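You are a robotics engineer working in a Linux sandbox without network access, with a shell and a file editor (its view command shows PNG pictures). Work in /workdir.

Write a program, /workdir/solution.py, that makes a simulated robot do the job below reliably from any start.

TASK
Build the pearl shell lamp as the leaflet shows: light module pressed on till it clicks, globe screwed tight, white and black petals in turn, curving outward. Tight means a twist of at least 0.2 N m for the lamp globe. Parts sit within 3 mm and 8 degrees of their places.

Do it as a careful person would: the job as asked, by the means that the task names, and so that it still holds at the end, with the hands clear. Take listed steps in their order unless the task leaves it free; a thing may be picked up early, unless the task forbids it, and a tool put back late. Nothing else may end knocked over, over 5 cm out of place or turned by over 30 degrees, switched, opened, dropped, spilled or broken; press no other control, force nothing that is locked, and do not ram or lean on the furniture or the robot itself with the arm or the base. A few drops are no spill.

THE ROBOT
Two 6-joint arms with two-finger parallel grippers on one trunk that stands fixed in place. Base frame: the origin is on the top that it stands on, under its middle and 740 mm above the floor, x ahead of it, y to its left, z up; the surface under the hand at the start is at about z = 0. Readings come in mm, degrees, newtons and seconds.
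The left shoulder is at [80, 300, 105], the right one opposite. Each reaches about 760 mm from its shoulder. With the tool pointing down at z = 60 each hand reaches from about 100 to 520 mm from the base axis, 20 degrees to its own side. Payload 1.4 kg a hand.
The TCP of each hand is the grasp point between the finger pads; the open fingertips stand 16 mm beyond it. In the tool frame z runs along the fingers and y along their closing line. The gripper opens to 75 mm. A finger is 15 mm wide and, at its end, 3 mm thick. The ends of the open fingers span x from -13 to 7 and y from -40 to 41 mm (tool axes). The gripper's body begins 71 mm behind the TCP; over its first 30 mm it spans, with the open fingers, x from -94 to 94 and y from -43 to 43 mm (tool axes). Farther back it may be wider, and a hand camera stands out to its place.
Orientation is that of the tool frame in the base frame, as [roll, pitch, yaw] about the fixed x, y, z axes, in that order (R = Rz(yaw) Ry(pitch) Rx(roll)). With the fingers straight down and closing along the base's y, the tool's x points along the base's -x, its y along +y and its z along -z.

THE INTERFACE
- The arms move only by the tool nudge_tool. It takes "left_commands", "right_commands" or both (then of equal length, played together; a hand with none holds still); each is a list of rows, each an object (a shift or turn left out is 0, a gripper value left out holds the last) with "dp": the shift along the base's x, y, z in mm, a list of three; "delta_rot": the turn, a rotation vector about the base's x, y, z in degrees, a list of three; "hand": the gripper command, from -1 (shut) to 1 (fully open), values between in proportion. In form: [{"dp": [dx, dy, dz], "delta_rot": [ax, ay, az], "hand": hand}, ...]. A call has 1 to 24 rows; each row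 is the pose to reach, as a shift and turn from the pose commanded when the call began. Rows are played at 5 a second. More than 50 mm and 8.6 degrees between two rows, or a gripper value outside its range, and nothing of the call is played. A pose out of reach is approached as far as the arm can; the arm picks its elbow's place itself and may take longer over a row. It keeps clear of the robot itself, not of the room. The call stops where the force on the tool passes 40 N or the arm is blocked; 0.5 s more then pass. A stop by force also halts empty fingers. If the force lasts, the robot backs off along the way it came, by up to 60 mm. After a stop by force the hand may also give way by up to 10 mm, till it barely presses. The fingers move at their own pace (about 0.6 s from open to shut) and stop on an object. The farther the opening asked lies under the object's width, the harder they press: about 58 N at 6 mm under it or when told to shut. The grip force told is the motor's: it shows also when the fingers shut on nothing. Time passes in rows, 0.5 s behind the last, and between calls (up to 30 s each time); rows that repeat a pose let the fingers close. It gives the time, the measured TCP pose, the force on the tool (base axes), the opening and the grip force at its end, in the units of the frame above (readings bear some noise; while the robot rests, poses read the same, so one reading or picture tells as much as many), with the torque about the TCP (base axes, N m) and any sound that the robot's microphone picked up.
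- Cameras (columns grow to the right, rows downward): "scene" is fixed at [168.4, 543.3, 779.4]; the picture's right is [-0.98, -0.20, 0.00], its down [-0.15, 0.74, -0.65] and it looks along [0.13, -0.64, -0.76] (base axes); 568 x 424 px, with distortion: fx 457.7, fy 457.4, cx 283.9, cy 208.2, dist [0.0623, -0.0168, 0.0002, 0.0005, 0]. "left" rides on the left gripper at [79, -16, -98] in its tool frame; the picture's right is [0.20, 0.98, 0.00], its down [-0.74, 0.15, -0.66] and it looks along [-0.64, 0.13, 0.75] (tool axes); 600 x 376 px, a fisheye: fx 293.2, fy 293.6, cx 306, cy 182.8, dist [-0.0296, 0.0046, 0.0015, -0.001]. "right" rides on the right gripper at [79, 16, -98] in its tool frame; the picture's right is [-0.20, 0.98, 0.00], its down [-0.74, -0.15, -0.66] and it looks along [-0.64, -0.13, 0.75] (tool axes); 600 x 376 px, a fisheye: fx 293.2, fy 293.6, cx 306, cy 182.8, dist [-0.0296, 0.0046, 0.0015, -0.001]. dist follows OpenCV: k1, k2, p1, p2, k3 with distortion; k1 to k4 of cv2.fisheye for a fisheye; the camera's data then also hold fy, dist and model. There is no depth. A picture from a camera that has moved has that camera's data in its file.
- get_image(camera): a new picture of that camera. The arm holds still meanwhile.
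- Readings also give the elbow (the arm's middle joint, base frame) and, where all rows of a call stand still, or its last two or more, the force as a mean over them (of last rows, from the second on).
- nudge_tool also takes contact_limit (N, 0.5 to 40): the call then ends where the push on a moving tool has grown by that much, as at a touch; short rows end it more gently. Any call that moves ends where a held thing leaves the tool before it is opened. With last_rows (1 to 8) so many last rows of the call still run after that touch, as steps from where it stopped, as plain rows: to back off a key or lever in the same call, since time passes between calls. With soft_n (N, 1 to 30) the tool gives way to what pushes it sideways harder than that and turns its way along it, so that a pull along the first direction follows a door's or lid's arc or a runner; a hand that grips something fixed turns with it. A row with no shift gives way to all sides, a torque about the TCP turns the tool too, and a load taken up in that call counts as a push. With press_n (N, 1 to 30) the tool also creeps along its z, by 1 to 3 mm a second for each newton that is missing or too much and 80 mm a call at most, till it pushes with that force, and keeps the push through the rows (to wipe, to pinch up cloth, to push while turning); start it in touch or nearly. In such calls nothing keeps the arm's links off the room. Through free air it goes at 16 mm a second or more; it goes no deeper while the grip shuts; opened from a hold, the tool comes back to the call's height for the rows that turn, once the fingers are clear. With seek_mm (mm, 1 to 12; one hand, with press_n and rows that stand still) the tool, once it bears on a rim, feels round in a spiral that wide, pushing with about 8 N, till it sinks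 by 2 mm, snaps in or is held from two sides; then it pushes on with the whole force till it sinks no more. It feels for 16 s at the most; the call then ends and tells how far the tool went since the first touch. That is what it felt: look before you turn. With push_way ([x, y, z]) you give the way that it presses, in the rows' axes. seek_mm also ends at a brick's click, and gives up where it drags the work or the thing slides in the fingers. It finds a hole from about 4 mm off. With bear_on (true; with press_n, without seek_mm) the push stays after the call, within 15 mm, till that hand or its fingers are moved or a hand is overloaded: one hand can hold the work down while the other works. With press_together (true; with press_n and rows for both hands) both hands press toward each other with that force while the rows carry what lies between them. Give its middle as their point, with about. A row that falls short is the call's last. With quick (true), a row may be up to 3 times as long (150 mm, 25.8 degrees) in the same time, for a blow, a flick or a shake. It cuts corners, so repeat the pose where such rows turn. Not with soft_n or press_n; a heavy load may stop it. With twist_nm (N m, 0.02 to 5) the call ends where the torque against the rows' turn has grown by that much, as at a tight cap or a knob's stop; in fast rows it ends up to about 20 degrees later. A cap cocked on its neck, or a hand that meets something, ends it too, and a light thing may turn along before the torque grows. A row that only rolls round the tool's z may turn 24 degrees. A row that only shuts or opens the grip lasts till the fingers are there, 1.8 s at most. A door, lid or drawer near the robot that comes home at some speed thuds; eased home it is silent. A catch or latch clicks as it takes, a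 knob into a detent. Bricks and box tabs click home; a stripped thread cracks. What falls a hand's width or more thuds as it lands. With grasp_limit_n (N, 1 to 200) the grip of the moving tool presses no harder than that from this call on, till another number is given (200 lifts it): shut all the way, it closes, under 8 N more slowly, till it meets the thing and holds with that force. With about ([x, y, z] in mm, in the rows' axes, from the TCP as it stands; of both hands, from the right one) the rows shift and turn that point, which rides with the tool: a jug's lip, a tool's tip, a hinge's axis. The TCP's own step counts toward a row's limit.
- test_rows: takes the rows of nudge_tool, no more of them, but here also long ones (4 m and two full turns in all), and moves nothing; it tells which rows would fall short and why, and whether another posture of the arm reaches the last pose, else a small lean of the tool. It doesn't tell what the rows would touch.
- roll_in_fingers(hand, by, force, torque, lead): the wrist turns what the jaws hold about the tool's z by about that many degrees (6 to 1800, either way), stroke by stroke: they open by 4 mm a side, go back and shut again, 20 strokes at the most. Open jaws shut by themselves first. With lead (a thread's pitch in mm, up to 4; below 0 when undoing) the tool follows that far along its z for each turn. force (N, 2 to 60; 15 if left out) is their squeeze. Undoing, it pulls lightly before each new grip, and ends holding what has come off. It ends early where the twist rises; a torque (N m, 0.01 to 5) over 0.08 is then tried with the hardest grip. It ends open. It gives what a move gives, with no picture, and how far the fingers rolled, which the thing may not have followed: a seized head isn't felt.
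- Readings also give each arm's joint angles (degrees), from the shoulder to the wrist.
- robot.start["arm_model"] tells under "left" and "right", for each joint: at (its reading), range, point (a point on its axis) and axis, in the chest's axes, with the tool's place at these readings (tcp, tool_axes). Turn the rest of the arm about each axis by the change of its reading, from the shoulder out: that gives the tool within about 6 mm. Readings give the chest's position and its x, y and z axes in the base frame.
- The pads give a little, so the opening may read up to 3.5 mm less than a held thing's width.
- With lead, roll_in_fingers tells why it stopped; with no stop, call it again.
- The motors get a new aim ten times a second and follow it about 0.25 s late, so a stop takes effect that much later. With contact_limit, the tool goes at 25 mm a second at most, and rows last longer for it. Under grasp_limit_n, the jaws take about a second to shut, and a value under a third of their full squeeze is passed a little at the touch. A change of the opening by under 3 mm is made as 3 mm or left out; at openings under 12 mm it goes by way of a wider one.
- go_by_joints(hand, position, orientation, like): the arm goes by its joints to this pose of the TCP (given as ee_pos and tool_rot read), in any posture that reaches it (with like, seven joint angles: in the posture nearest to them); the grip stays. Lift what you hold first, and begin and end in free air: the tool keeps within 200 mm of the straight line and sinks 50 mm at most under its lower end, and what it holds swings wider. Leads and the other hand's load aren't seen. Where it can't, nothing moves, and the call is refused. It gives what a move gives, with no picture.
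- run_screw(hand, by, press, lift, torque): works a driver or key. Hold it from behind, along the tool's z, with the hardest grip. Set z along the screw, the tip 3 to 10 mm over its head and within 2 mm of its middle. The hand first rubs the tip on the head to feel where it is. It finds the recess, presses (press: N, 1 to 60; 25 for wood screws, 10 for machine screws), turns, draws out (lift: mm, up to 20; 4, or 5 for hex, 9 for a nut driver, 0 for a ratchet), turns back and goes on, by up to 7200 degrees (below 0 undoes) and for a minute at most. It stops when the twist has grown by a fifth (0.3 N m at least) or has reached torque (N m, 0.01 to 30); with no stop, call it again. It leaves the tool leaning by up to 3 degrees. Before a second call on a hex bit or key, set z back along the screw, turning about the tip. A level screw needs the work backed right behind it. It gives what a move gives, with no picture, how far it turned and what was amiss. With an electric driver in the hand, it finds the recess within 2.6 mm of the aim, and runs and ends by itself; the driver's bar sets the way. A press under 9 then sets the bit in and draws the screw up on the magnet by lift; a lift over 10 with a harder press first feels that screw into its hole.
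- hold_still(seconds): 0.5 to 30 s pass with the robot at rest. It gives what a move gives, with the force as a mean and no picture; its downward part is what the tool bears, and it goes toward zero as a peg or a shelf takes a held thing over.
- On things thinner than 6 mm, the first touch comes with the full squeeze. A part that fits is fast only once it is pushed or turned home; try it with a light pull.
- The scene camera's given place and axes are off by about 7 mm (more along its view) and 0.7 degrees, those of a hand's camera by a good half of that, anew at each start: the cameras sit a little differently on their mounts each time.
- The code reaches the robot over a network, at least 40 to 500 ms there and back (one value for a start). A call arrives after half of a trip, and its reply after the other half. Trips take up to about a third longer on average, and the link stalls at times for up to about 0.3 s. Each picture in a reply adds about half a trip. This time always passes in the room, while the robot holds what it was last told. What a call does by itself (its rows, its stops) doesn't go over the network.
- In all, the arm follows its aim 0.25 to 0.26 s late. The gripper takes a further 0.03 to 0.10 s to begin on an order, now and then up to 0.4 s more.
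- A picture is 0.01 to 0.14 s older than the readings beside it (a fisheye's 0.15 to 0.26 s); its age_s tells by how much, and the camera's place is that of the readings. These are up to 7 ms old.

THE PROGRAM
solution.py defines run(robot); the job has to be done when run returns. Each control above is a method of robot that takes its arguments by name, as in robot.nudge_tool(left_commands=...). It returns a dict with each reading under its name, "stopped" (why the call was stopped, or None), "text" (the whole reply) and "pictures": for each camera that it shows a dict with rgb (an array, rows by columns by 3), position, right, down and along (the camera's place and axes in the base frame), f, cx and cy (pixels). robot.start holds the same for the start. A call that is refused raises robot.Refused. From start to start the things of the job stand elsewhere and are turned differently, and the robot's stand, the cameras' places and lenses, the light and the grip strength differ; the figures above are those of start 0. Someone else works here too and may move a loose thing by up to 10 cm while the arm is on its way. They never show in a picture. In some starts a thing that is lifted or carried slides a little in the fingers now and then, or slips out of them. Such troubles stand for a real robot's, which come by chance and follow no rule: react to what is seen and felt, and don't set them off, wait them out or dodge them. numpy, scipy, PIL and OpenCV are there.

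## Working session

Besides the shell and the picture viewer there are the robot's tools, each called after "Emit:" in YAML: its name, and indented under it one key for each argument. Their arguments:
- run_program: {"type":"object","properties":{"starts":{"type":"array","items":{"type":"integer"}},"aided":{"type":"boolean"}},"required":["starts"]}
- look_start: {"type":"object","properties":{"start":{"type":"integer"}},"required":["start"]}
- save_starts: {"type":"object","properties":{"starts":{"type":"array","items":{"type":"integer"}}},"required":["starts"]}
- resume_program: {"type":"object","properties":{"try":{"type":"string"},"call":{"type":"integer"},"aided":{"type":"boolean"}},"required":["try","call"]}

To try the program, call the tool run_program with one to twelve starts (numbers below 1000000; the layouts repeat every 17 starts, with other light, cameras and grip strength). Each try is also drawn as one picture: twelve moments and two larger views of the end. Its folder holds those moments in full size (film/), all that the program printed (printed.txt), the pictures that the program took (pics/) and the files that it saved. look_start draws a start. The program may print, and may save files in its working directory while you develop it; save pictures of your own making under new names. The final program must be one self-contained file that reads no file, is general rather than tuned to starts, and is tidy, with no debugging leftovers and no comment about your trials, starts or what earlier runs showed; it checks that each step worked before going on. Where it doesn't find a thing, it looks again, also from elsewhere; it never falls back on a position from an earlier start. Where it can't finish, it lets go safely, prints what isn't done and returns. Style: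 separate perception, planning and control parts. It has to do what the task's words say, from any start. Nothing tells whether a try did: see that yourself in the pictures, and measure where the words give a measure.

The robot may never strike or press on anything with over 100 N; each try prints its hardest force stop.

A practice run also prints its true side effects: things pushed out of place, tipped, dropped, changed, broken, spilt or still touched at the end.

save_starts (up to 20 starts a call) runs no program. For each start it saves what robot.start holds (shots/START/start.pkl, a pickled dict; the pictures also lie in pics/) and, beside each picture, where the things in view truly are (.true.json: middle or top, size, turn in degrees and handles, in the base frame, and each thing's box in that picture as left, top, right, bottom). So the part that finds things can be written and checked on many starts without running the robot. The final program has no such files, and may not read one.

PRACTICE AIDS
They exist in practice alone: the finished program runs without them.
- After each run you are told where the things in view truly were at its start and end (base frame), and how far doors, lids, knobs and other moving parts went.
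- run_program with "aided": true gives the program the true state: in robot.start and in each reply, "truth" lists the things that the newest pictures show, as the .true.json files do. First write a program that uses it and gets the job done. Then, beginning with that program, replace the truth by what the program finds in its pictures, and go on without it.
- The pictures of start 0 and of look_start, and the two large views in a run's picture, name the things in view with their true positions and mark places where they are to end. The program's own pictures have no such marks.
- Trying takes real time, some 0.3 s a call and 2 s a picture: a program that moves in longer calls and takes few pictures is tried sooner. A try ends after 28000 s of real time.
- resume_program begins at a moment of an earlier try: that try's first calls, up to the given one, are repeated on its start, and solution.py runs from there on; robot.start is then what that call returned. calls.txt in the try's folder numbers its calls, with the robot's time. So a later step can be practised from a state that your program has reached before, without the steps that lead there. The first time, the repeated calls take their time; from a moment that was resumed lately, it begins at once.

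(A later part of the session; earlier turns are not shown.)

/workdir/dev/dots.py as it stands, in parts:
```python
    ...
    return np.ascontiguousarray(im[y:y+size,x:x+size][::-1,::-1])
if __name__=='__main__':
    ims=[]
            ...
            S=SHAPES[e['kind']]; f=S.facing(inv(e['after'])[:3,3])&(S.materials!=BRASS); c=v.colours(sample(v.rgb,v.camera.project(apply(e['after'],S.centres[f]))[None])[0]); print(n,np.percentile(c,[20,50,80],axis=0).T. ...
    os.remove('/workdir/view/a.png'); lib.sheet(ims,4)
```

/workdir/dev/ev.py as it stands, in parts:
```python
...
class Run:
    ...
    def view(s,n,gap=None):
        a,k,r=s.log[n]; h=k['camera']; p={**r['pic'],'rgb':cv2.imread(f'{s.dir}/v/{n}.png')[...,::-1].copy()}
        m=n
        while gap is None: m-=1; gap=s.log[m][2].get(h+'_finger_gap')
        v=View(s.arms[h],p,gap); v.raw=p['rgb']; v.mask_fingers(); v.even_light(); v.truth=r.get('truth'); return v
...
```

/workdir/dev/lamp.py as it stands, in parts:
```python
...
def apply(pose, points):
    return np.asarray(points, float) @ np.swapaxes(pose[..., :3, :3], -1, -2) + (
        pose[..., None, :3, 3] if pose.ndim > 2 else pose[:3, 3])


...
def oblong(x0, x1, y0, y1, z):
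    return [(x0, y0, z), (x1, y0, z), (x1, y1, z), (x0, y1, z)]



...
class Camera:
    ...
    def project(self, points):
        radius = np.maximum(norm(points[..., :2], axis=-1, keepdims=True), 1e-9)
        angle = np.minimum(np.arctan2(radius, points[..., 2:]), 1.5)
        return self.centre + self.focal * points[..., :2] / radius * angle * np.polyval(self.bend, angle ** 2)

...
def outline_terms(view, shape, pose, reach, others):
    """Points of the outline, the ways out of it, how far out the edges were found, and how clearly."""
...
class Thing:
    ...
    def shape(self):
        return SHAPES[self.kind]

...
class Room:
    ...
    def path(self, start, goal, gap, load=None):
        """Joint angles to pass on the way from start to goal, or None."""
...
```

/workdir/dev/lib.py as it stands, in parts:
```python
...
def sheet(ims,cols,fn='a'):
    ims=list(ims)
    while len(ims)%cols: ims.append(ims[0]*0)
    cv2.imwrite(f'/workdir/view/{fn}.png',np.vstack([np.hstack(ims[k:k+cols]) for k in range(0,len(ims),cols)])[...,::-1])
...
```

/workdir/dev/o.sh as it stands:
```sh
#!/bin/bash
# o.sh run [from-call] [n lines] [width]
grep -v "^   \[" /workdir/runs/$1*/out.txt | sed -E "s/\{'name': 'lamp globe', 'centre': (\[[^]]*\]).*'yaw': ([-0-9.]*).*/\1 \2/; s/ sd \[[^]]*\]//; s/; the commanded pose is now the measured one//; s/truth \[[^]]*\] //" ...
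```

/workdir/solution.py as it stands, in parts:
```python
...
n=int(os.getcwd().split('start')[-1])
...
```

```bash
cd /workdir; dev/o.sh 046_start139 70 70 200; dev/o.sh 046_start150 70 60 200
```

```text
[70 139s] FITP right cost 0.9 [351.8 -71.5 26. ] az -116 down 25.3
[75 151s]   lamp True slots 4 seen 0.52 m 0.85 tilt 0 err [-0. -1.2 -0.9] dtilt 0.4
[78 157s]    see  1 s0.71 m0.57 eye -131/35/232 at [7.7 6.9 0.4] [-0.4 2.8 20.1] step [ 1.6 1.5 -1.7] err  [ 3.7 -3.9 0.1] dtilt 0.3 F [1.7 1.7 1.7]
[82 161s]   lamp True slots 4 seen 0.70 m 0.80 tilt 0 err [-0.6 -1.7 -0.5] dtilt 0.3
[82 161s]    see  1 s0.84 m0.36 eye -95/30/205 at [6.5 6.1 0.8] [ 2.4 0.1 21.7] step [ 2.8 -2.7 1.6] err  [ 2.6 -1.5 1.7] dtilt -1.1 F [1.5 0.9 1.1]
[84 163s]    see  1 s0.85 m0.25 eye -95/30/205 at [15. 12.5 1.1] [-0.3 1. 6.2] step [ 0.8 -1. -0. ] err  [ 2.8 -1.4 1.8] dtilt -1.5 F [-3. -3.2 -2.3]
[88 167s]   lamp True slots 4 seen 0.53 m 0.94 tilt 0 err [-0.9 -1.8 -1. ] dtilt 0.5
[88 167s]    see T1.2 1 s0.81 m0.46 eye -134/41/261 at [14.5 12.2 0.5] [-1. 1.3 6.5] step [-0.7 0.3 0.3] err  [ 2.2 -2.3 2.2] dtilt -2.0 F [-2.4 -1.6 -1.8]
[91 170s]   lamp True slots 5 seen 0.73 m 0.91 tilt 0 err [-0.7 -0.6 -0.1] dtilt 0.5
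[91 170s]    see T1.0 1 s0.79 m0.33 eye -103/55/285 at [15.1 12.3 0.9] [ 1.8 -0.2 4.6] step [ 2.1 -1.3 -1.6] err  [0.6 0.6 0.3] dtilt -1.6 F [-2. -0.9 -1.5]
[95 176s]   lamp True slots 4 seen 0.69 m 0.88 tilt 0 err [-0.3 -1.6 -0.4] dtilt 0.5
[95 176s]    see T1.0 1 s0.81 m0.59 eye -116/29/335 at [15.3 12.8 0.6] [-1.2 1.3 7.4] step [-0.9 0.3 1.3] err  [ 2.3 -1.7 3. ] dtilt -1.1 F [-0.7 -0.8 -0.3]
[100 183s]    see  1 s0.83 m0.30 eye -95/30/205 at [15.1 12.6 1. ] [-1.6 1.8 5.5] step [ 0.4 -0.3 0. ] err  [ 2.5 -0.6 2.1] dtilt -1.4 F [4.7 3.7 2.1]
[102 186s]    see  1 s0.83 m0.37 eye -95/30/205 at [15.1 12.6 1.3] [-0.2 2.8 3. ] step [ 0.4 -0.1 0.3] err  [1.8 0.1 1.6] dtilt -1.4 F [-3.2 -2.9 0.5]
[104 188s]    see  1 s0.83 m0.35 eye -95/30/205 at [15.1 12.3 0.8] [-0.6 -1.2 2. ] step [1.2 1.2 0. ] err  [1.2 0.5 1.7] dtilt -2.6 F [-0.6 -2.2 5.7]
[106 191s]    see  1 s0.82 m0.32 eye -95/30/205 at [ 7.7 13. -0.1] [ 0.3 -0.8 2.2] step [0.1 0.4 0.1] err  [0.8 1. 2.3] dtilt -2.9 F [1.3 1.3 7.3]
[108 193s]    see  1 s0.81 m0.34 eye -95/30/205 at [ 4. 10.7 -0.4] [ 0.2 -0.2 0. ] step [-0.1 -0.3 0. ] err  [ 2.1 -0.3 2. ] dtilt -2.7 F [ 0.6 -0.9 10.3]
[110 196s]    see  1 s0.78 m0.28 eye -95/30/205 at [ 7.3 12.5 0.5] [ 4.4 -0.6 -0.2] step [0.1 0.3 0.4] err  [0.4 1. 2.9] dtilt -2.6 F [-0.9 -4.5 -2.1]
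[112 198s]    see  1 s0.79 m0.33 eye -95/30/204 at [ 4.1 10.5 0.3] [ 2.9 -0.2 -0.3] step [-0.3 -0.3 0.3] err  [ 1. -0.2 2.7] dtilt -2.8 F [1.6 0.8 7.2]
[114 200s]    see  1 s0.79 m0.29 eye -95/30/204 at [ 7.2 12.3 0.7] [ 4. -0.5 -0.1] step [-0.6 0.2 0.3] err  [0.8 0.6 3.1] dtilt -2.8 F [-0.7 -5.3 0. ]
[116 203s]    see  1 s0.80 m0.39 eye -95/30/204 at [ 4.2 10.7 0.5] [ 2.7 -0.4 -0.1] step [-0.8 -0.2 0.4] err  [1.1 0. 2.9] dtilt -2.6 F [ 0.7 -0.5 9.2]
[116 203s]   planted 0.
[118 205s]    see  1 s0.83 m0.35 eye -95/30/204 at [ 4.2 11.1 0.7] [ 4.2 -0.3 4.8] step [ 0.9 -0.5 -0.7] err  [1.4 0.7 2.8] dtilt -2.2 F [-1.5 -1.4 -3.6]
[120 207s]    see  1 s0.83 m0.35 eye -95/30/204 at [14.8 12.8 1.1] [-2.2 1.5 5.5] step [ 0.1 -0.7 0.2] err  [1.9 0.2 3.1] dtilt -1.5 F [-4.1 -3.4 -2.3]
[122 209s]    see  1 s0.85 m0.31 eye -95/30/204 at [15.1 12.8 0.8] [-2.1 2.2 3.5] step [ 0.1 -0.6 -0.1] err  [2.7 0.9 2.1] dtilt -2.3 F [ 1.3 1.1 10.7]
[124 211s]    see  1 s0.82 m0.33 eye -95/30/204 at [14.9 12.7 0.7] [-2.1 1.4 3.9] step [-0.5 0.7 0.8] err  [2. 0.5 2.5] dtilt -2.4 F [-0.7 -0.6 11.2]
[126 213s]    see  1 s0.81 m0.35 eye -95/30/204 at [14.8 12.8 0.8] [-2.3 0.6 3.9] step [-0.3 0.9 0.6] err  [2.4 1.1 3.5] dtilt -2.5 F [-0.2 -2.3 13.2]
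[128 216s]    see  1 s0.82 m0.30 eye -95/30/204 at [ 7.2 13.5 0. ] [-1.8 0.5 4.8] step [-0.3 -0.1 0.3] err  [2.6 0.7 3.7] dtilt -2.7 F [-1. -0.6 12. ]
[130 219s]    see  1 s0.83 m0.33 eye -95/30/204 at [ 3.5 11.3 0.2] [-0.2 -0.6 1.4] step [-1.4 -0.4 0.4] err  [ 4. -1.4 4.1] dtilt -2.2 F [-1.1 -2.3 13.3]
[132 221s]    see  1 s0.81 m0.31 eye -95/30/204 at [ 6.9 13.2 0.9] [ 0.6 -1.1 2.4] step [-1. 0.4 0.8] err  [ 3.4 -0.3 4.4] dtilt -2.2 F [-2.4 -6.4 4.8]
[134 224s]    see  1 s0.82 m0.35 eye -95/30/204 at [ 4. 11.1 0.3] [-0.1 -0.8 2. ] step [-0.2 -0. -0.1] err  [ 3.3 -0.8 3.8] dtilt -2.3 F [-0.9 -1.2 11.3]
[136 226s]    see  1 s0.81 m0.31 eye -95/30/204 at [ 6.9 13.4 0.9] [ 0.8 -1.1 2.5] step [-0.5 0.3 0.4] err  [ 3.1 -0.2 5.4] dtilt -2.0 F [-0.7 -6.1 6.2]
[138 228s]    see  1 s0.82 m0.37 eye -95/30/204 at [ 3.8 11.3 0.3] [-0.3 -0.8 2.2] step [-0.3 -0.2 -0. ] err  [ 3.3 -1. 5. ] dtilt -2.2 F [ 1.1 -2.1 13.8]
[138 228s]   planted 0.
[140 230s]    see  1 s0.82 m0.34 eye -95/30/204 at [ 3.5 11.7 0.3] [-1. 0.2 5.7] step [-0.2 -0.2 -0.6] err  [ 4.1 -2.2 5.4] dtilt -0.8 F [ 0.7 -0.4 -3.5]
[143 234s]    see  1 s0.81 m0.46 eye -95/30/204 at [14.6 12.3 0.1] [ 0. -2.3 5. ] step [ 2.7 -0.8 -1.3] err  [4.9 2.5 4.6] dtilt -1.9 F [-2. -1.8 -2. ]
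[146 237s]    see  1 s0.85 m0.33 eye -95/30/204 at [15.1 12.5 0.5] [-1.6 3.3 5. ] step [ 0.7 -0.8 -0.8] err  [4. 0.1 3.7] dtilt -2.4 F [ 0.8 1.5 -0.4]
[149 240s]    see  1 s0.83 m0.34 eye -95/30/204 at [15.3 12.9 0.5] [-0.9 3. 5. ] step [-0.3 -0. -0.1] err  [ 3.2 -0. 3.5] dtilt -2.0 F [3.1 1.5 1.9]
[151 242s]    see  1 s0.85 m0.34 eye -95/30/204 at [15.2 13. 0.6] [-1.6 3.1 4.1] step [-0.3 -0.2 0.1] err  [ 4.7 -0.4 2.6] dtilt -2.1 F [1.8 1.5 9.9]
[153 245s]    see  1 s0.80 m0.30 eye -95/30/204 at [15.2 12.9 0.7] [-1.3 2.1 3.6] step [-0.2 0.6 0. ] err  [3.9 0.5 2.1] dtilt -2.1 F [-1.4 -2.1 10.4]
[155 247s]    see  1 s0.81 m0.31 eye -95/30/204 at [15.3 13. 0.5] [-1.8 1.7 3.6] step [-0.3 0.7 0.1] err  [ 4.4 -0.3 2.2] dtilt -3.0 F [ 0.2 -0.5 14.8]
[157 249s]    see  1 s0.85 m0.46 eye -95/30/204 at [12.9 14.2 -0.2] [ -6.6 -14.5 4.1] step [-0.8 -0.1 -0.1] err  [ 4.9 -0.1 2.3] dtilt -1.8 F [1.5 1.1 8.1]
[157 249s]   planted 0.
[159 251s]    see  1 s0.85 m0.49 eye -95/30/204 at [13.5 14.7 -0.2] [ -8. -12.9 9.1] step [-0.5 -0.2 -0.5] err  [ 6.3 -0.4 2.2] dtilt -1.1 F [-3.4 -2.3 -3.3]
Trying again: the black petal has not gone in well.
[161 254s] stopped by harness
[161 254s] END cpu 34
[74 152s]   lamp True slots 6 seen 0.57 m 0.91 tilt 0 err [-0.6 -2.4 -1.6] dtilt 0.7
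[78 161s]    see  1 s0.84 m0.38 eye 134/56/260 at [8.3 8.1 0.9] [-3.6 0.5 22.7] step [ 1.7 -2.2 1.4] err  [ 2.8 -0.3 2.4] dtilt -0.4 F [ 2.6 -1.2 2.4]
[82 170s]   lamp True slots 5 seen 0.70 m 0.88 tilt 0 err [-1.8 -1.3 -0.9] dtilt 1.0
[82 170s]    see  1 s0.86 m0.47 eye -126/53/273 at [8.9 8.4 1.2] [-3.4 1. 21.1] step [ 0.2 0.4 -1.6] err  [ 2.9 -0.8 1.8] dtilt 0.3 F [-0.1 -0.6 0. ]
[84 172s]    see  1 s0.85 m0.46 eye -126/53/273 at [14.7 12.9 -0.1] [-1. 1.3 7.1] step [-0.4 -0. 0.5] err  [ 1.8 -1.5 0.5] dtilt 0.5 F [-7.4 7.5 -4.1]
[88 181s]   lamp True slots 6 seen 0.59 m 0.83 tilt 0 err [-0.5 -1.7 -1.2] dtilt 0.6
[88 181s]    see T0.7 1 s0.82 m0.22 eye 133/56/262 at [14.7 12.5 -0.5] [-1.2 1.9 6.9] step [-0.2 0.6 -0.2] err  [ 2.2 -0.9 0.3] dtilt 0.2 F [-4.3 4.4 -1.7]
[92 190s]   lamp True slots 4 seen 0.39 m 0.86 tilt 0 err [-0.8 -2.9 -0.1] dtilt 0.8
[92 190s]    see T0.7 1 s0.87 m0.47 eye -93/41/300 at [14.1 13.6 0.5] [-0.9 1.8 5.6] step [ 0.2 0.5 -1.5] err  [ 3.1 -1.8 -0.1] dtilt 0.7 F [-2.3 1.1 -1.4]
[95 195s]   lamp True slots 5 seen 0.49 m 0.88 tilt 0 err [ 0.1 -2.1 -1. ] dtilt 0.3
[95 195s]    see T0.3 1 s0.88 m0.56 eye -129/30/262 at [15.6 13.9 0.4] [-1.2 1.8 6.4] step [-0.2 0.5 -0.7] err  [ 1.8 -2.2 1.6] dtilt 1.9 F [ 3.1 -1.7 1.1]
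[100 203s]    see  1 s0.86 m0.48 eye -126/53/272 at [14.7 13.4 -0.2] [-2.8 0.3 3.2] step [ 0.1 -0.3 -0.3] err  [ 1.4 -1.7 1.4] dtilt -0.1 F [ 7.7 -7. 2.2]
[103 207s]    see  1 s0.86 m0.48 eye -126/53/272 at [14.8 13.1 0.2] [-3.2 0.8 2.7] step [ 0.2 -0.7 -0.6] err  [ 1.6 -1.9 1.1] dtilt -0.2 F [ 8.5 -8.2 3.2]
[105 209s]    see  1 s0.86 m0.45 eye -126/53/272 at [14.9 12.9 0.2] [-1.9 0.9 4.7] step [-0.1 0.3 0.2] err  [ 1. -1.9 1.1] dtilt 0.7 F [-2.7 3. -3.8]
[107 211s]    see  1 s0.86 m0.39 eye -126/53/272 at [15.3 12.7 -0. ] [-1.5 2.4 5.1] step [0.1 0.2 0.2] err  [ 1.1 -1.7 0.5] dtilt -0.1 F [ 1. -0.3 2. ]
[109 214s]    see  1 s0.85 m0.51 eye -126/53/272 at [15. 12.4 0.1] [-0.9 -1.7 4.1] step [-0.1 0.8 0.4] err  [ 0.6 -2.5 0.5] dtilt 0.5 F [-3.6 3.8 -1.3]
[111 217s]    see  1 s0.87 m0.65 eye -126/53/272 at [ 7.9 11. -0. ] [ 5.5 -2.2 3.7] step [-0.2 -1. -1.2] err  [ 2.8 -0.1 -1. ] dtilt -0.4 F [-7.8 6.4 -2.5]
[113 220s]    see  1 s0.86 m0.65 eye -126/53/272 at [ 4.7 9.4 -0.2] [ 4.4 -0.3 1.4] step [0.3 0.6 0.1] err  [ 1.2 -1.1 0.5] dtilt 0.5 F [ 7.2 -5.8 4.6]
[115 222s]    see  1 s0.86 m0.56 eye -126/53/272 at [ 7.8 10.7 -0.7] [ 8.4 -0.4 5.7] step [-0.5 0.5 0.4] err  [ 1.6 -1. 0. ] dtilt 0.3 F [-6.4 5.2 -1.9]
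[117 226s]    see  1 s0.87 m0.66 eye -126/53/272 at [ 4.7 8.7 -0.5] [7.6 0.3 1.1] step [ 0.2 -0.9 -0.9] err  [ 1.8 0.6 -0.8] dtilt -0.1 F [ 8.1 -6.9 4.4]
[117 226s]   planted 0.
[119 228s]    see  1 s0.87 m0.53 eye -126/53/272 at [ 4.7 8.7 -0.5] [7.8 0.1 5.8] step [-0.2 -0.3 -0.2] err  [ 2.7 -0.6 -0.1] dtilt -0.1 F [-3.4 2.7 -3.1]
[121 230s]    see  1 s0.86 m0.46 eye -126/53/272 at [15.2 13. -0. ] [-0.6 0.8 6. ] step [-0. -0.6 -0. ] err  [ 2.2 -0.3 0.3] dtilt -0.1 F [ 2.1 -2. -1.6]
[123 232s]    see  1 s0.81 m0.49 eye -126/53/272 at [15. 13.6 -0.3] [-3.3 0.2 -0.4] step [-0.4 -0.2 -0.1] err  [ 1.9 -0.6 -0.1] dtilt 0.2 F [ 7.9 -8.7 2.8]
[125 234s]    see  1 s0.82 m0.43 eye -126/53/272 at [14.4 13.4 0.1] [-2.8 -2.8 -0.8] step [-0.2 1. 0.5] err  [ 0.7 -1.7 0.4] dtilt -0.3 F [ 8.3 -6.8 3.4]
[127 238s]    see  1 s0.87 m0.61 eye -126/53/272 at [ 7.8 10.6 -0.2] [ 5.4 -1.6 3.5] step [ 0.5 -0.4 -1.1] err  [ 2.3 0.5 -2.2] dtilt -0.8 F [-1. 0. 1.]
[129 241s]    see  1 s0.87 m0.63 eye -126/53/272 at [ 5. 9.8 -0.3] [2.4 0.4 0. ] step [-0.4 -0.3 0. ] err  [ 2. 0.7 -1.9] dtilt -1.0 F [-2.8 2.9 -1.2]
[131 243s]    see  1 s0.86 m0.43 eye -126/53/272 at [ 7.8 10.6 -0.4] [9.4 0.4 8.9] step [-0.1 1.1 0.8] err  [ 1.7 -0.5 -1.8] dtilt -0.8 F [-1.5 1.3 0.2]
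[133 247s]    see  1 s0.86 m0.64 eye -126/53/272 at [ 5. 8.6 -0.5] [7. 0.2 0.1] step [ 0.7 -0.5 -0.9] err  [ 3.2 1.1 -1.6] dtilt -1.0 F [ 8.1 -7.8 4. ]
[133 247s]   planted 0.
[135 249s]    see  1 s0.86 m0.58 eye -126/53/272 at [ 5.2 8.3 -0.7] [ 7.4 -0.5 4.9] step [ 0.2 0.2 -0. ] err  [ 2.5 -0.4 -1.8] dtilt -1.2 F [-3.3 2.1 -3.2]
[138 253s]    see  1 s0.86 m0.44 eye -126/53/272 at [15.2 13.7 -0.1] [-2.4 0.9 4.7] step [-0.2 -0.2 0. ] err  [ 1.7 -0.2 -1.1] dtilt -0.6 F [ 0.8 -0.4 -1.9]
[140 255s]    see  1 s0.78 m0.50 eye -126/53/272 at [15.1 14. -0.3] [-4.2 0.4 -1.5] step [-0.3 -0.5 -0.2] err  [ 2.7 -0. -0.3] dtilt -0.3 F [ 9.2 -8.5 1.5]
[142 257s]    see  1 s0.80 m0.49 eye -126/53/272 at [14.8 13.6 -0.3] [-4.2 -1.9 -1.5] step [-0.4 0.9 0.4] err  [ 0.7 -1.4 -1.3] dtilt -0.9 F [ 8.7 -8.3 3.1]
[144 260s]    see  1 s0.86 m0.61 eye -126/53/272 at [ 7.9 11.6 0.1] [ 4. -1.8 2.9] step [-0. -0.1 -0.4] err  [ 2.8 0.9 -2. ] dtilt -0.9 F [ 2.2 -1.4 1.5]
[146 263s]    see  1 s0.86 m0.66 eye -126/53/272 at [ 4.5 10.2 -0.3] [ 2.5 -1.4 0.7] step [-0.1 0.9 1.1] err  [ 1.9 -0.3 -0.4] dtilt 0.3 F [ 8. -6.7 4.8]
[148 266s]    see  1 s0.86 m0.63 eye -126/53/272 at [ 7.5 11.1 -0.5] [ 8. -1.6 6.2] step [-0.6 0.3 0.3] err  [ 1.6 -0.2 -1.6] dtilt -0.6 F [-7.7 7.6 -2.4]
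[150 269s]    see  1 s0.85 m0.63 eye -126/53/272 at [ 4.7 9. -0. ] [ 5.8 -1.9 -0. ] step [ 0.7 -1. -1.4] err  [ 3.2 1.3 -1.9] dtilt -0.8 F [ 8.6 -6.9 4.2]
[150 269s]   planted 0.
[152 271s]    see  1 s0.87 m0.69 eye -126/53/272 at [ 4.9 8.9 -0.1] [ 5.6 -2.5 2.3] step [ 0.4 -0.4 -0.2] err  [ 3.3 0.3 -1.6] dtilt -0.8 F [-1.6 0.5 -3.4]
Trying again: the white petal has not gone in well.
[154 275s] stopped by harness
[154 275s] END cpu 27
```

```bash
cd /workdir/dev; cat > fol.py <<'E'
from dots import *
def tilef(R,n,k=4,size=330,raw=False):
    e=[e for e in R.ev if e['n']==n and e.get('follow')][-1]; v=R.view(n); S=SHAPES[e['after'].kind]; T=inv(e['camera'])@e['after'].pose
    t=outline_terms(v,S,T,2.5,e['others']); im=cv2.resize(np.clip(v.rgb*1.25,0,255).astype(np.uint8),None,fx=k,fy=k,interpolation=cv2.INTER_CUBIC)
    if t and not raw:
      for p,m,c in zip(v.camera.project(apply(T,t[0])),t[2],t[3]):
        cv2.circle(im,tuple(np.round((p+.5)*k-.5).astype(int)),1,(0,255,0) if c>.3 and abs(m)<1.5 else (255,0,0) if c<=.3 else (0,80,255),-1)
      for p in v.camera.project(apply(inv(e['M']@e['camera']),oblong(-8,8,-2.5,2.5,0))): cv2.circle(im,tuple(np.round((p+.5)*k-.5).astype(int)),1,(255,255,0),-1)
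    c=v.camera.project(apply(T,[0,0,28]))*k; x=int(np.clip(c[0]-size/2,0,im.shape[1]-size)); y=int(np.clip(c[1]-size/2,0,im.shape[0]-size))
    im=np.ascontiguousarray(im[y:y+size,x:x+size][::-1,::-1]); cv2.putText(im,str(n),(4,16),0,.55,(255,255,0),2); return im
if __name__=='__main__':
    ims=[]; k=float(sys.argv[1])
    for a in sys.argv[2:]:
        run,ns=a.split(':'); R=Run(run); ims+=[tilef(R,int(n.rstrip('r')),k,raw=n[-1]=='r') for n in ns.split(',')]
    if os.path.exists('/workdir/view/a.png'): os.remove('/workdir/view/a.png')
    lib.sheet(ims,4)
E
python3 fol.py 3.5 046_start139:78,84,88,91,95,124 046_start150:78,82,88,92,95,111
```

```text
(no output)
```

View /workdir/view/a.png

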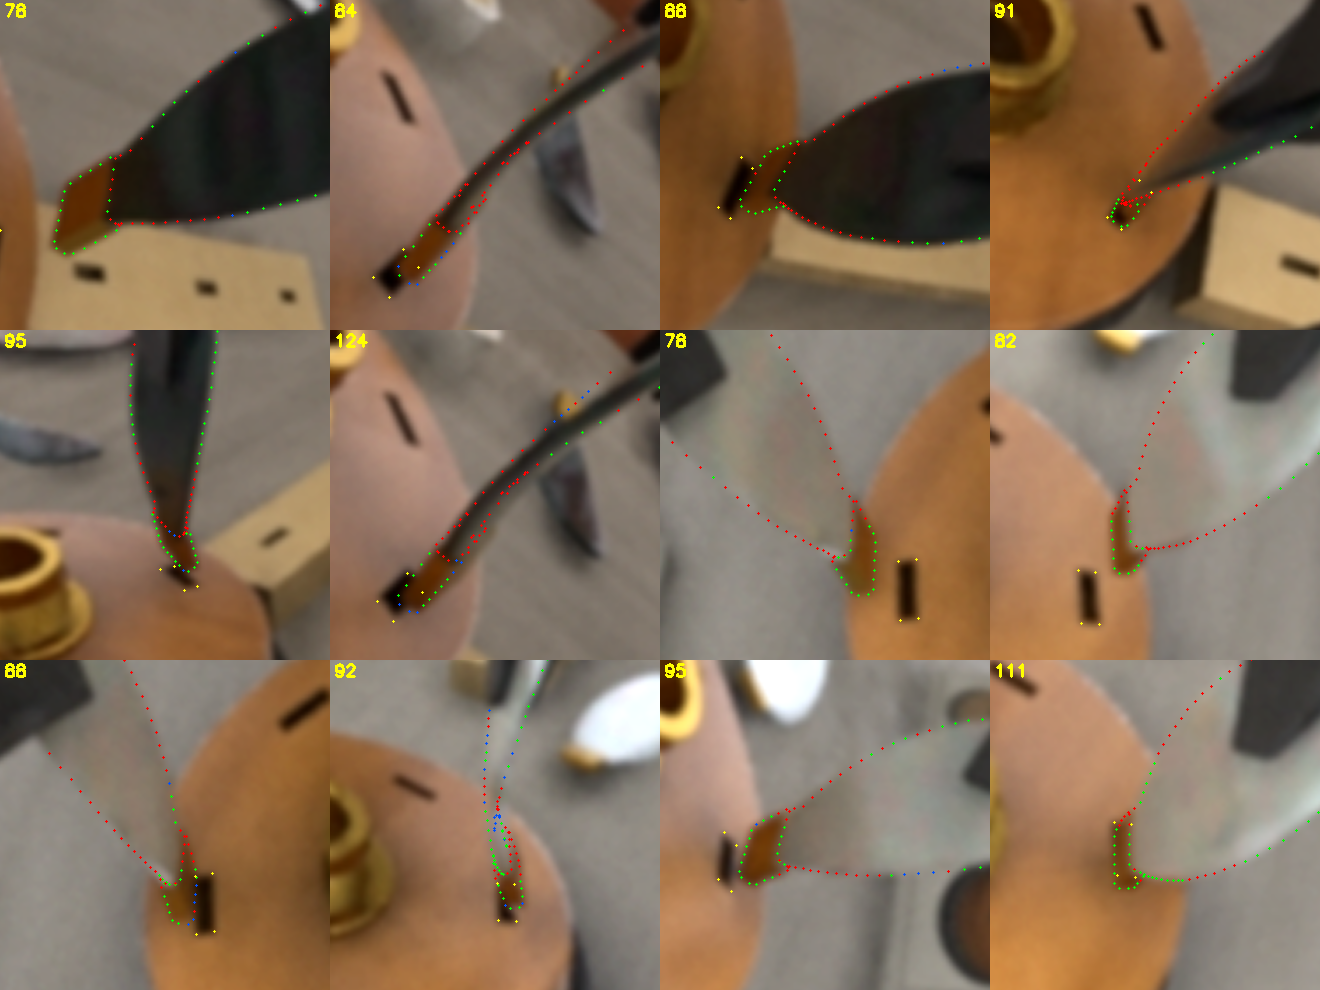

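```bash
cd /workdir/dev; cat jlog.py; python3 jlog.py 046_start150 0 98 126 | cut -c1-220
```

```text
from wrap import *
np.set_printoptions(precision=2,suppress=True,linewidth=220)
def calls(run):
    d=pickle.load(open(f'/workdir/runs/{run}/log.pkl','rb')); return d
def track(run,n0):
    job=pickle.load(open(f'/workdir/runs/{run}/ck/{n0}.pkl','rb')); aim={h:job.hands[h].poses(job.hands[h].aim) for h in SIDES}
    for n,name,k,r in calls(run)['log']:
        if n<=n0 or name!='nudge_tool': continue
        h='left' if 'left_commands' in k else 'right'; rows=k[h+'_commands']
        P=stepped(aim[h],np.array([c['dp']+c['delta_rot'] for c in rows])); aim[h]=P[-1]
        Q=inverse_kinematics(SIDES[h],P); m=inverse_kinematics(SIDES[h],read_pose(r,h))
        if r['stopped'] or 'out of reach' in r['text']: aim[h]=read_pose(r,h)
        yield n,h,Q,m,r
if __name__=='__main__':
    run,n0,a,b=sys.argv[1],*map(int,sys.argv[2:]); m0=None
    for n,h,Q,m,r in track(run,n0):
        if a<=n<=b: print(n,h[0],len(Q),'daim',Q[-1]-q0,'dq',m-m0,'err',m-Q[-1],r[h+'_ft_force'])
        m0=m;q0=Q[-1]Traceback (most recent call last):
  File "/workdir/dev/jlog.py", line 16, in <module>
    for n,h,Q,m,r in track(run,n0):
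                     ~~~~~^^^^^^^^
  File "/workdir/dev/jlog.py", line 6, in track
    job=pickle.load(open(f'/workdir/runs/{run}/ck/{n0}.pkl','rb')); aim={h:job.hands[h].poses(job.hands[h].aim) for h in SIDES}
                    ~~~~^^^^^^^^^^^^^^^^^^^^^^^^^^^^^^^^^^^^^^^^^
FileNotFoundError: [Errno 2] No such file or directory: '/workdir/runs/046_start150/ck/0.pkl'
```

```bash
cd /workdir/dev; ls ../runs/046_start150/ck;  python3 jlog.py 046_start150 42 80 126 | cut -c1-220
```

```text
154.pkl
42.pkl
53.pkl
69.pkl
80 r 14 daim [  0.28  -0.93   0.45  -1.52  -1.93 -99.73] dq [   0.33   -1.13    0.62   -1.74   -1.74 -100.24] err [ 0.16 -0.03  0.2   0.21  0.53  1.41] [3.8, 1.3, 2.4]
81 r 3 daim [0. 0. 0. 0. 0. 0.] dq [-0.19  0.02 -0.1   0.01 -0.13 -0.99] err [-0.03 -0.01  0.1   0.22  0.41  0.42] [-2.3, 0.4, -2.6]
83 l 5 daim [ 27.06  50.63 -54.66 -31.03 -19.43 102.21] dq [ 26.99  50.79 -55.38 -31.16 -20.31 102.12] err [-0.1   0.15 -0.63  0.08 -0.48  0.33] [-7.4, 7.5, -4.1]
85 r 14 daim [-27.34 -49.71  54.21  32.54  21.35  -2.48] dq [-27.09 -50.11  55.1   32.06  21.45  -4.54] err [ 0.15 -0.25  0.27 -0.4  -0.38 -1.73] [-0.7, -0.5, -0.9]
86 r 14 daim [-0.28  0.93 -0.45  1.52  1.93 99.73] dq [-0.41  1.33 -1.05  1.76  1.99 99.7 ] err [ 0.01  0.15 -0.33 -0.16 -0.32 -1.76] [-2.1, -1.2, -1.2]
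87 r 3 daim [0. 0. 0. 0. 0. 0.] dq [ 0.01  0.02 -0.05  0.16  0.05  1.31] err [ 0.02  0.17 -0.38  0.01 -0.27 -0.45] [-2.3, -1.1, -1.5]
89 r 6 daim [  0.02 -11.46 -25.97  -5.83  -1.93  -0.45] dq [ -0.1  -10.75 -26.5   -4.82  -1.37   0.03] err [-0.1   0.88 -0.9   1.02  0.29  0.03] [-1.6, 0.3, -2.1]
90 r 24 daim [ -19.15   39.05  -16.33    5.55  -36.64 -186.56] dq [ -19.01   38.09  -15.79    4.27  -36.11 -184.62] err [ 0.04 -0.08 -0.36 -0.26  0.82  1.97] [-7.0, 1.7, -5.2]
91 r 3 daim [0. 0. 0. 0. 0. 0.] dq [-0.02  0.17 -0.3   0.39 -0.16 -1.5 ] err [ 0.03  0.09 -0.66  0.14  0.66  0.47] [0.9, 0.5, 0.6]
93 r 8 daim [ -9.03 -61.75 102.61 -94.32 -18.35   4.67] dq [ -8.89 -61.7  102.85 -90.72 -17.98   3.32] err [ 0.17  0.14 -0.42  3.73  1.03 -0.88] [0.3, 0.7, 2.0]
94 r 3 daim [0. 0. 0. 0. 0. 0.] dq [ 0.07 -0.15  0.42 -2.93 -0.18  0.19] err [ 0.23 -0.01 -0.    0.81  0.85 -0.69] [2.6, -1.2, 0.5]
96 r 13 daim [ 28.71  32.31 -59.4   91.58  53.07 -17.13] dq [ 28.34  32.2  -59.22  88.93  51.06 -15.64] err [-0.14 -0.12  0.17 -1.84 -1.16  0.8 ] [-3.6, -0.7, -2.8]
97 r 3 daim [0. 0. 0. 0. 0. 0.] dq [ 0.06  0.02 -0.06  1.49  0.7  -0.24] err [-0.08 -0.09  0.11 -0.36 -0.45  0.56] [-3.5, -2.4, -2.8]
98 l 4 daim [ 27.15  50.19 -54.16 -32.16 -19.25 102.07] dq [ 27.14  50.95 -55.57 -30.62 -19.13 101.93] err [-0.09  0.67 -1.3   1.18 -0.33  0.42] [-3.8, 3.9, -3.2]
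99 l 4 daim [-0.05 -0.24  0.53 -0.23 -0.17  0.11] dq [-0.02 -0.14  0.86 -0.11 -0.07 -0.02] err [-0.06  0.77 -0.96  1.31 -0.23  0.29] [7.7, -7.0, 2.2]
101 l 4 daim [-0.03 -0.1  -0.04 -0.03  0.25  0.03] dq [ 0.04 -0.51  0.97 -0.69  0.1   0.06] err [ 0.    0.36  0.05  0.65 -0.38  0.33] [8.7, -8.4, 2.2]
102 l 4 daim [-0.04  0.33 -0.35  0.91 -0.23 -0.23] dq [-0.16 -0.3   0.62 -0.4  -0.05 -0.03] err [-0.12 -0.27  1.02 -0.66 -0.2   0.52] [8.5, -8.2, 3.2]
104 l 4 daim [-0.03  0.39 -1.1   0.74 -0.41 -0.21] dq [ 0.03  0.08 -0.41  0.07 -0.15 -0.1 ] err [-0.06 -0.58  1.71 -1.33  0.06  0.63] [-2.7, 3.0, -3.8]
106 l 5 daim [-0.04 -0.56  2.27 -2.48 -0.32 -0.12] dq [-0.01 -0.03  0.04 -0.1   0.07 -0.44] err [-0.03 -0.05 -0.52  1.05  0.45  0.31] [1.0, -0.3, 2.0]
108 l 7 daim [ 0.42 -0.61  1.29 -0.09 -0.04  1.56] dq [ 0.36 -0.79  1.92 -1.35 -0.07  0.52] err [-0.09 -0.24  0.11 -0.21  0.41 -0.74] [-3.6, 3.8, -1.3]
110 l 9 daim [ -2.66   7.27 -12.69   6.32  -6.71   3.03] dq [ -2.49   6.72 -11.62   5.58  -6.47   3.17] err [ 0.08 -0.79  1.17 -0.95  0.66 -0.61] [-7.8, 6.4, -2.5]
112 l 10 daim [-1.59 -2.63  6.79 -5.73 -3.34  1.14] dq [-1.7  -2.24  6.39 -5.09 -3.96  1.48] err [-0.03 -0.4   0.77 -0.31  0.03 -0.26] [7.2, -5.8, 4.6]
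114 l 6 daim [  1.67   4.73 -11.36   7.96   3.77  -2.42] dq [  1.52   4.59 -11.02   7.32   3.03  -1.9 ] err [-0.18 -0.55  1.12 -0.95 -0.71  0.26] [-6.4, 5.2, -1.9]
116 l 11 daim [-1.59 -5.06 12.13 -8.94 -3.94  2.49] dq [-1.49 -4.39 10.94 -8.13 -3.25  1.7 ] err [-0.08  0.12 -0.07 -0.15 -0.02 -0.53] [8.1, -6.9, 4.4]
118 l 5 daim [-0.    0.7  -2.72  1.93 -0.   -0.63] dq [ 0.01  0.39 -1.8   1.31  0.    0.01] err [-0.07 -0.19  0.85 -0.77 -0.02  0.11] [-3.4, 2.7, -3.1]
120 l 5 daim [ 4.02 -2.85  1.47  3.08 11.14 -5.84] dq [ 4.03 -2.36  0.84  3.31 10.77 -5.4 ] err [-0.07  0.29  0.23 -0.55 -0.39  0.55] [2.1, -2.0, -1.6]
122 l 6 daim [-0.2  -0.76  2.71 -2.85 -0.93  0.4 ] dq [-0.13 -0.78  2.74 -1.59 -0.27 -0.08] err [0.01 0.27 0.26 0.71 0.27 0.07] [7.9, -8.7, 2.8]
124 l 4 daim [ 0.26 -1.03  2.65 -1.21 -0.6   1.32] dq [ 0.29 -1.45  3.17 -2.28 -0.    0.59] err [ 0.03 -0.15  0.79 -0.36  0.87 -0.66] [8.3, -6.8, 3.4]
126 l 9 daim [ -2.56   5.99 -10.06   4.51  -6.24   2.97] dq [-2.56  5.42 -9.78  4.12 -6.47  3.1 ] err [ 0.03 -0.72  1.07 -0.75  0.64 -0.52] [-1.0, 0.0, 1.0]
```

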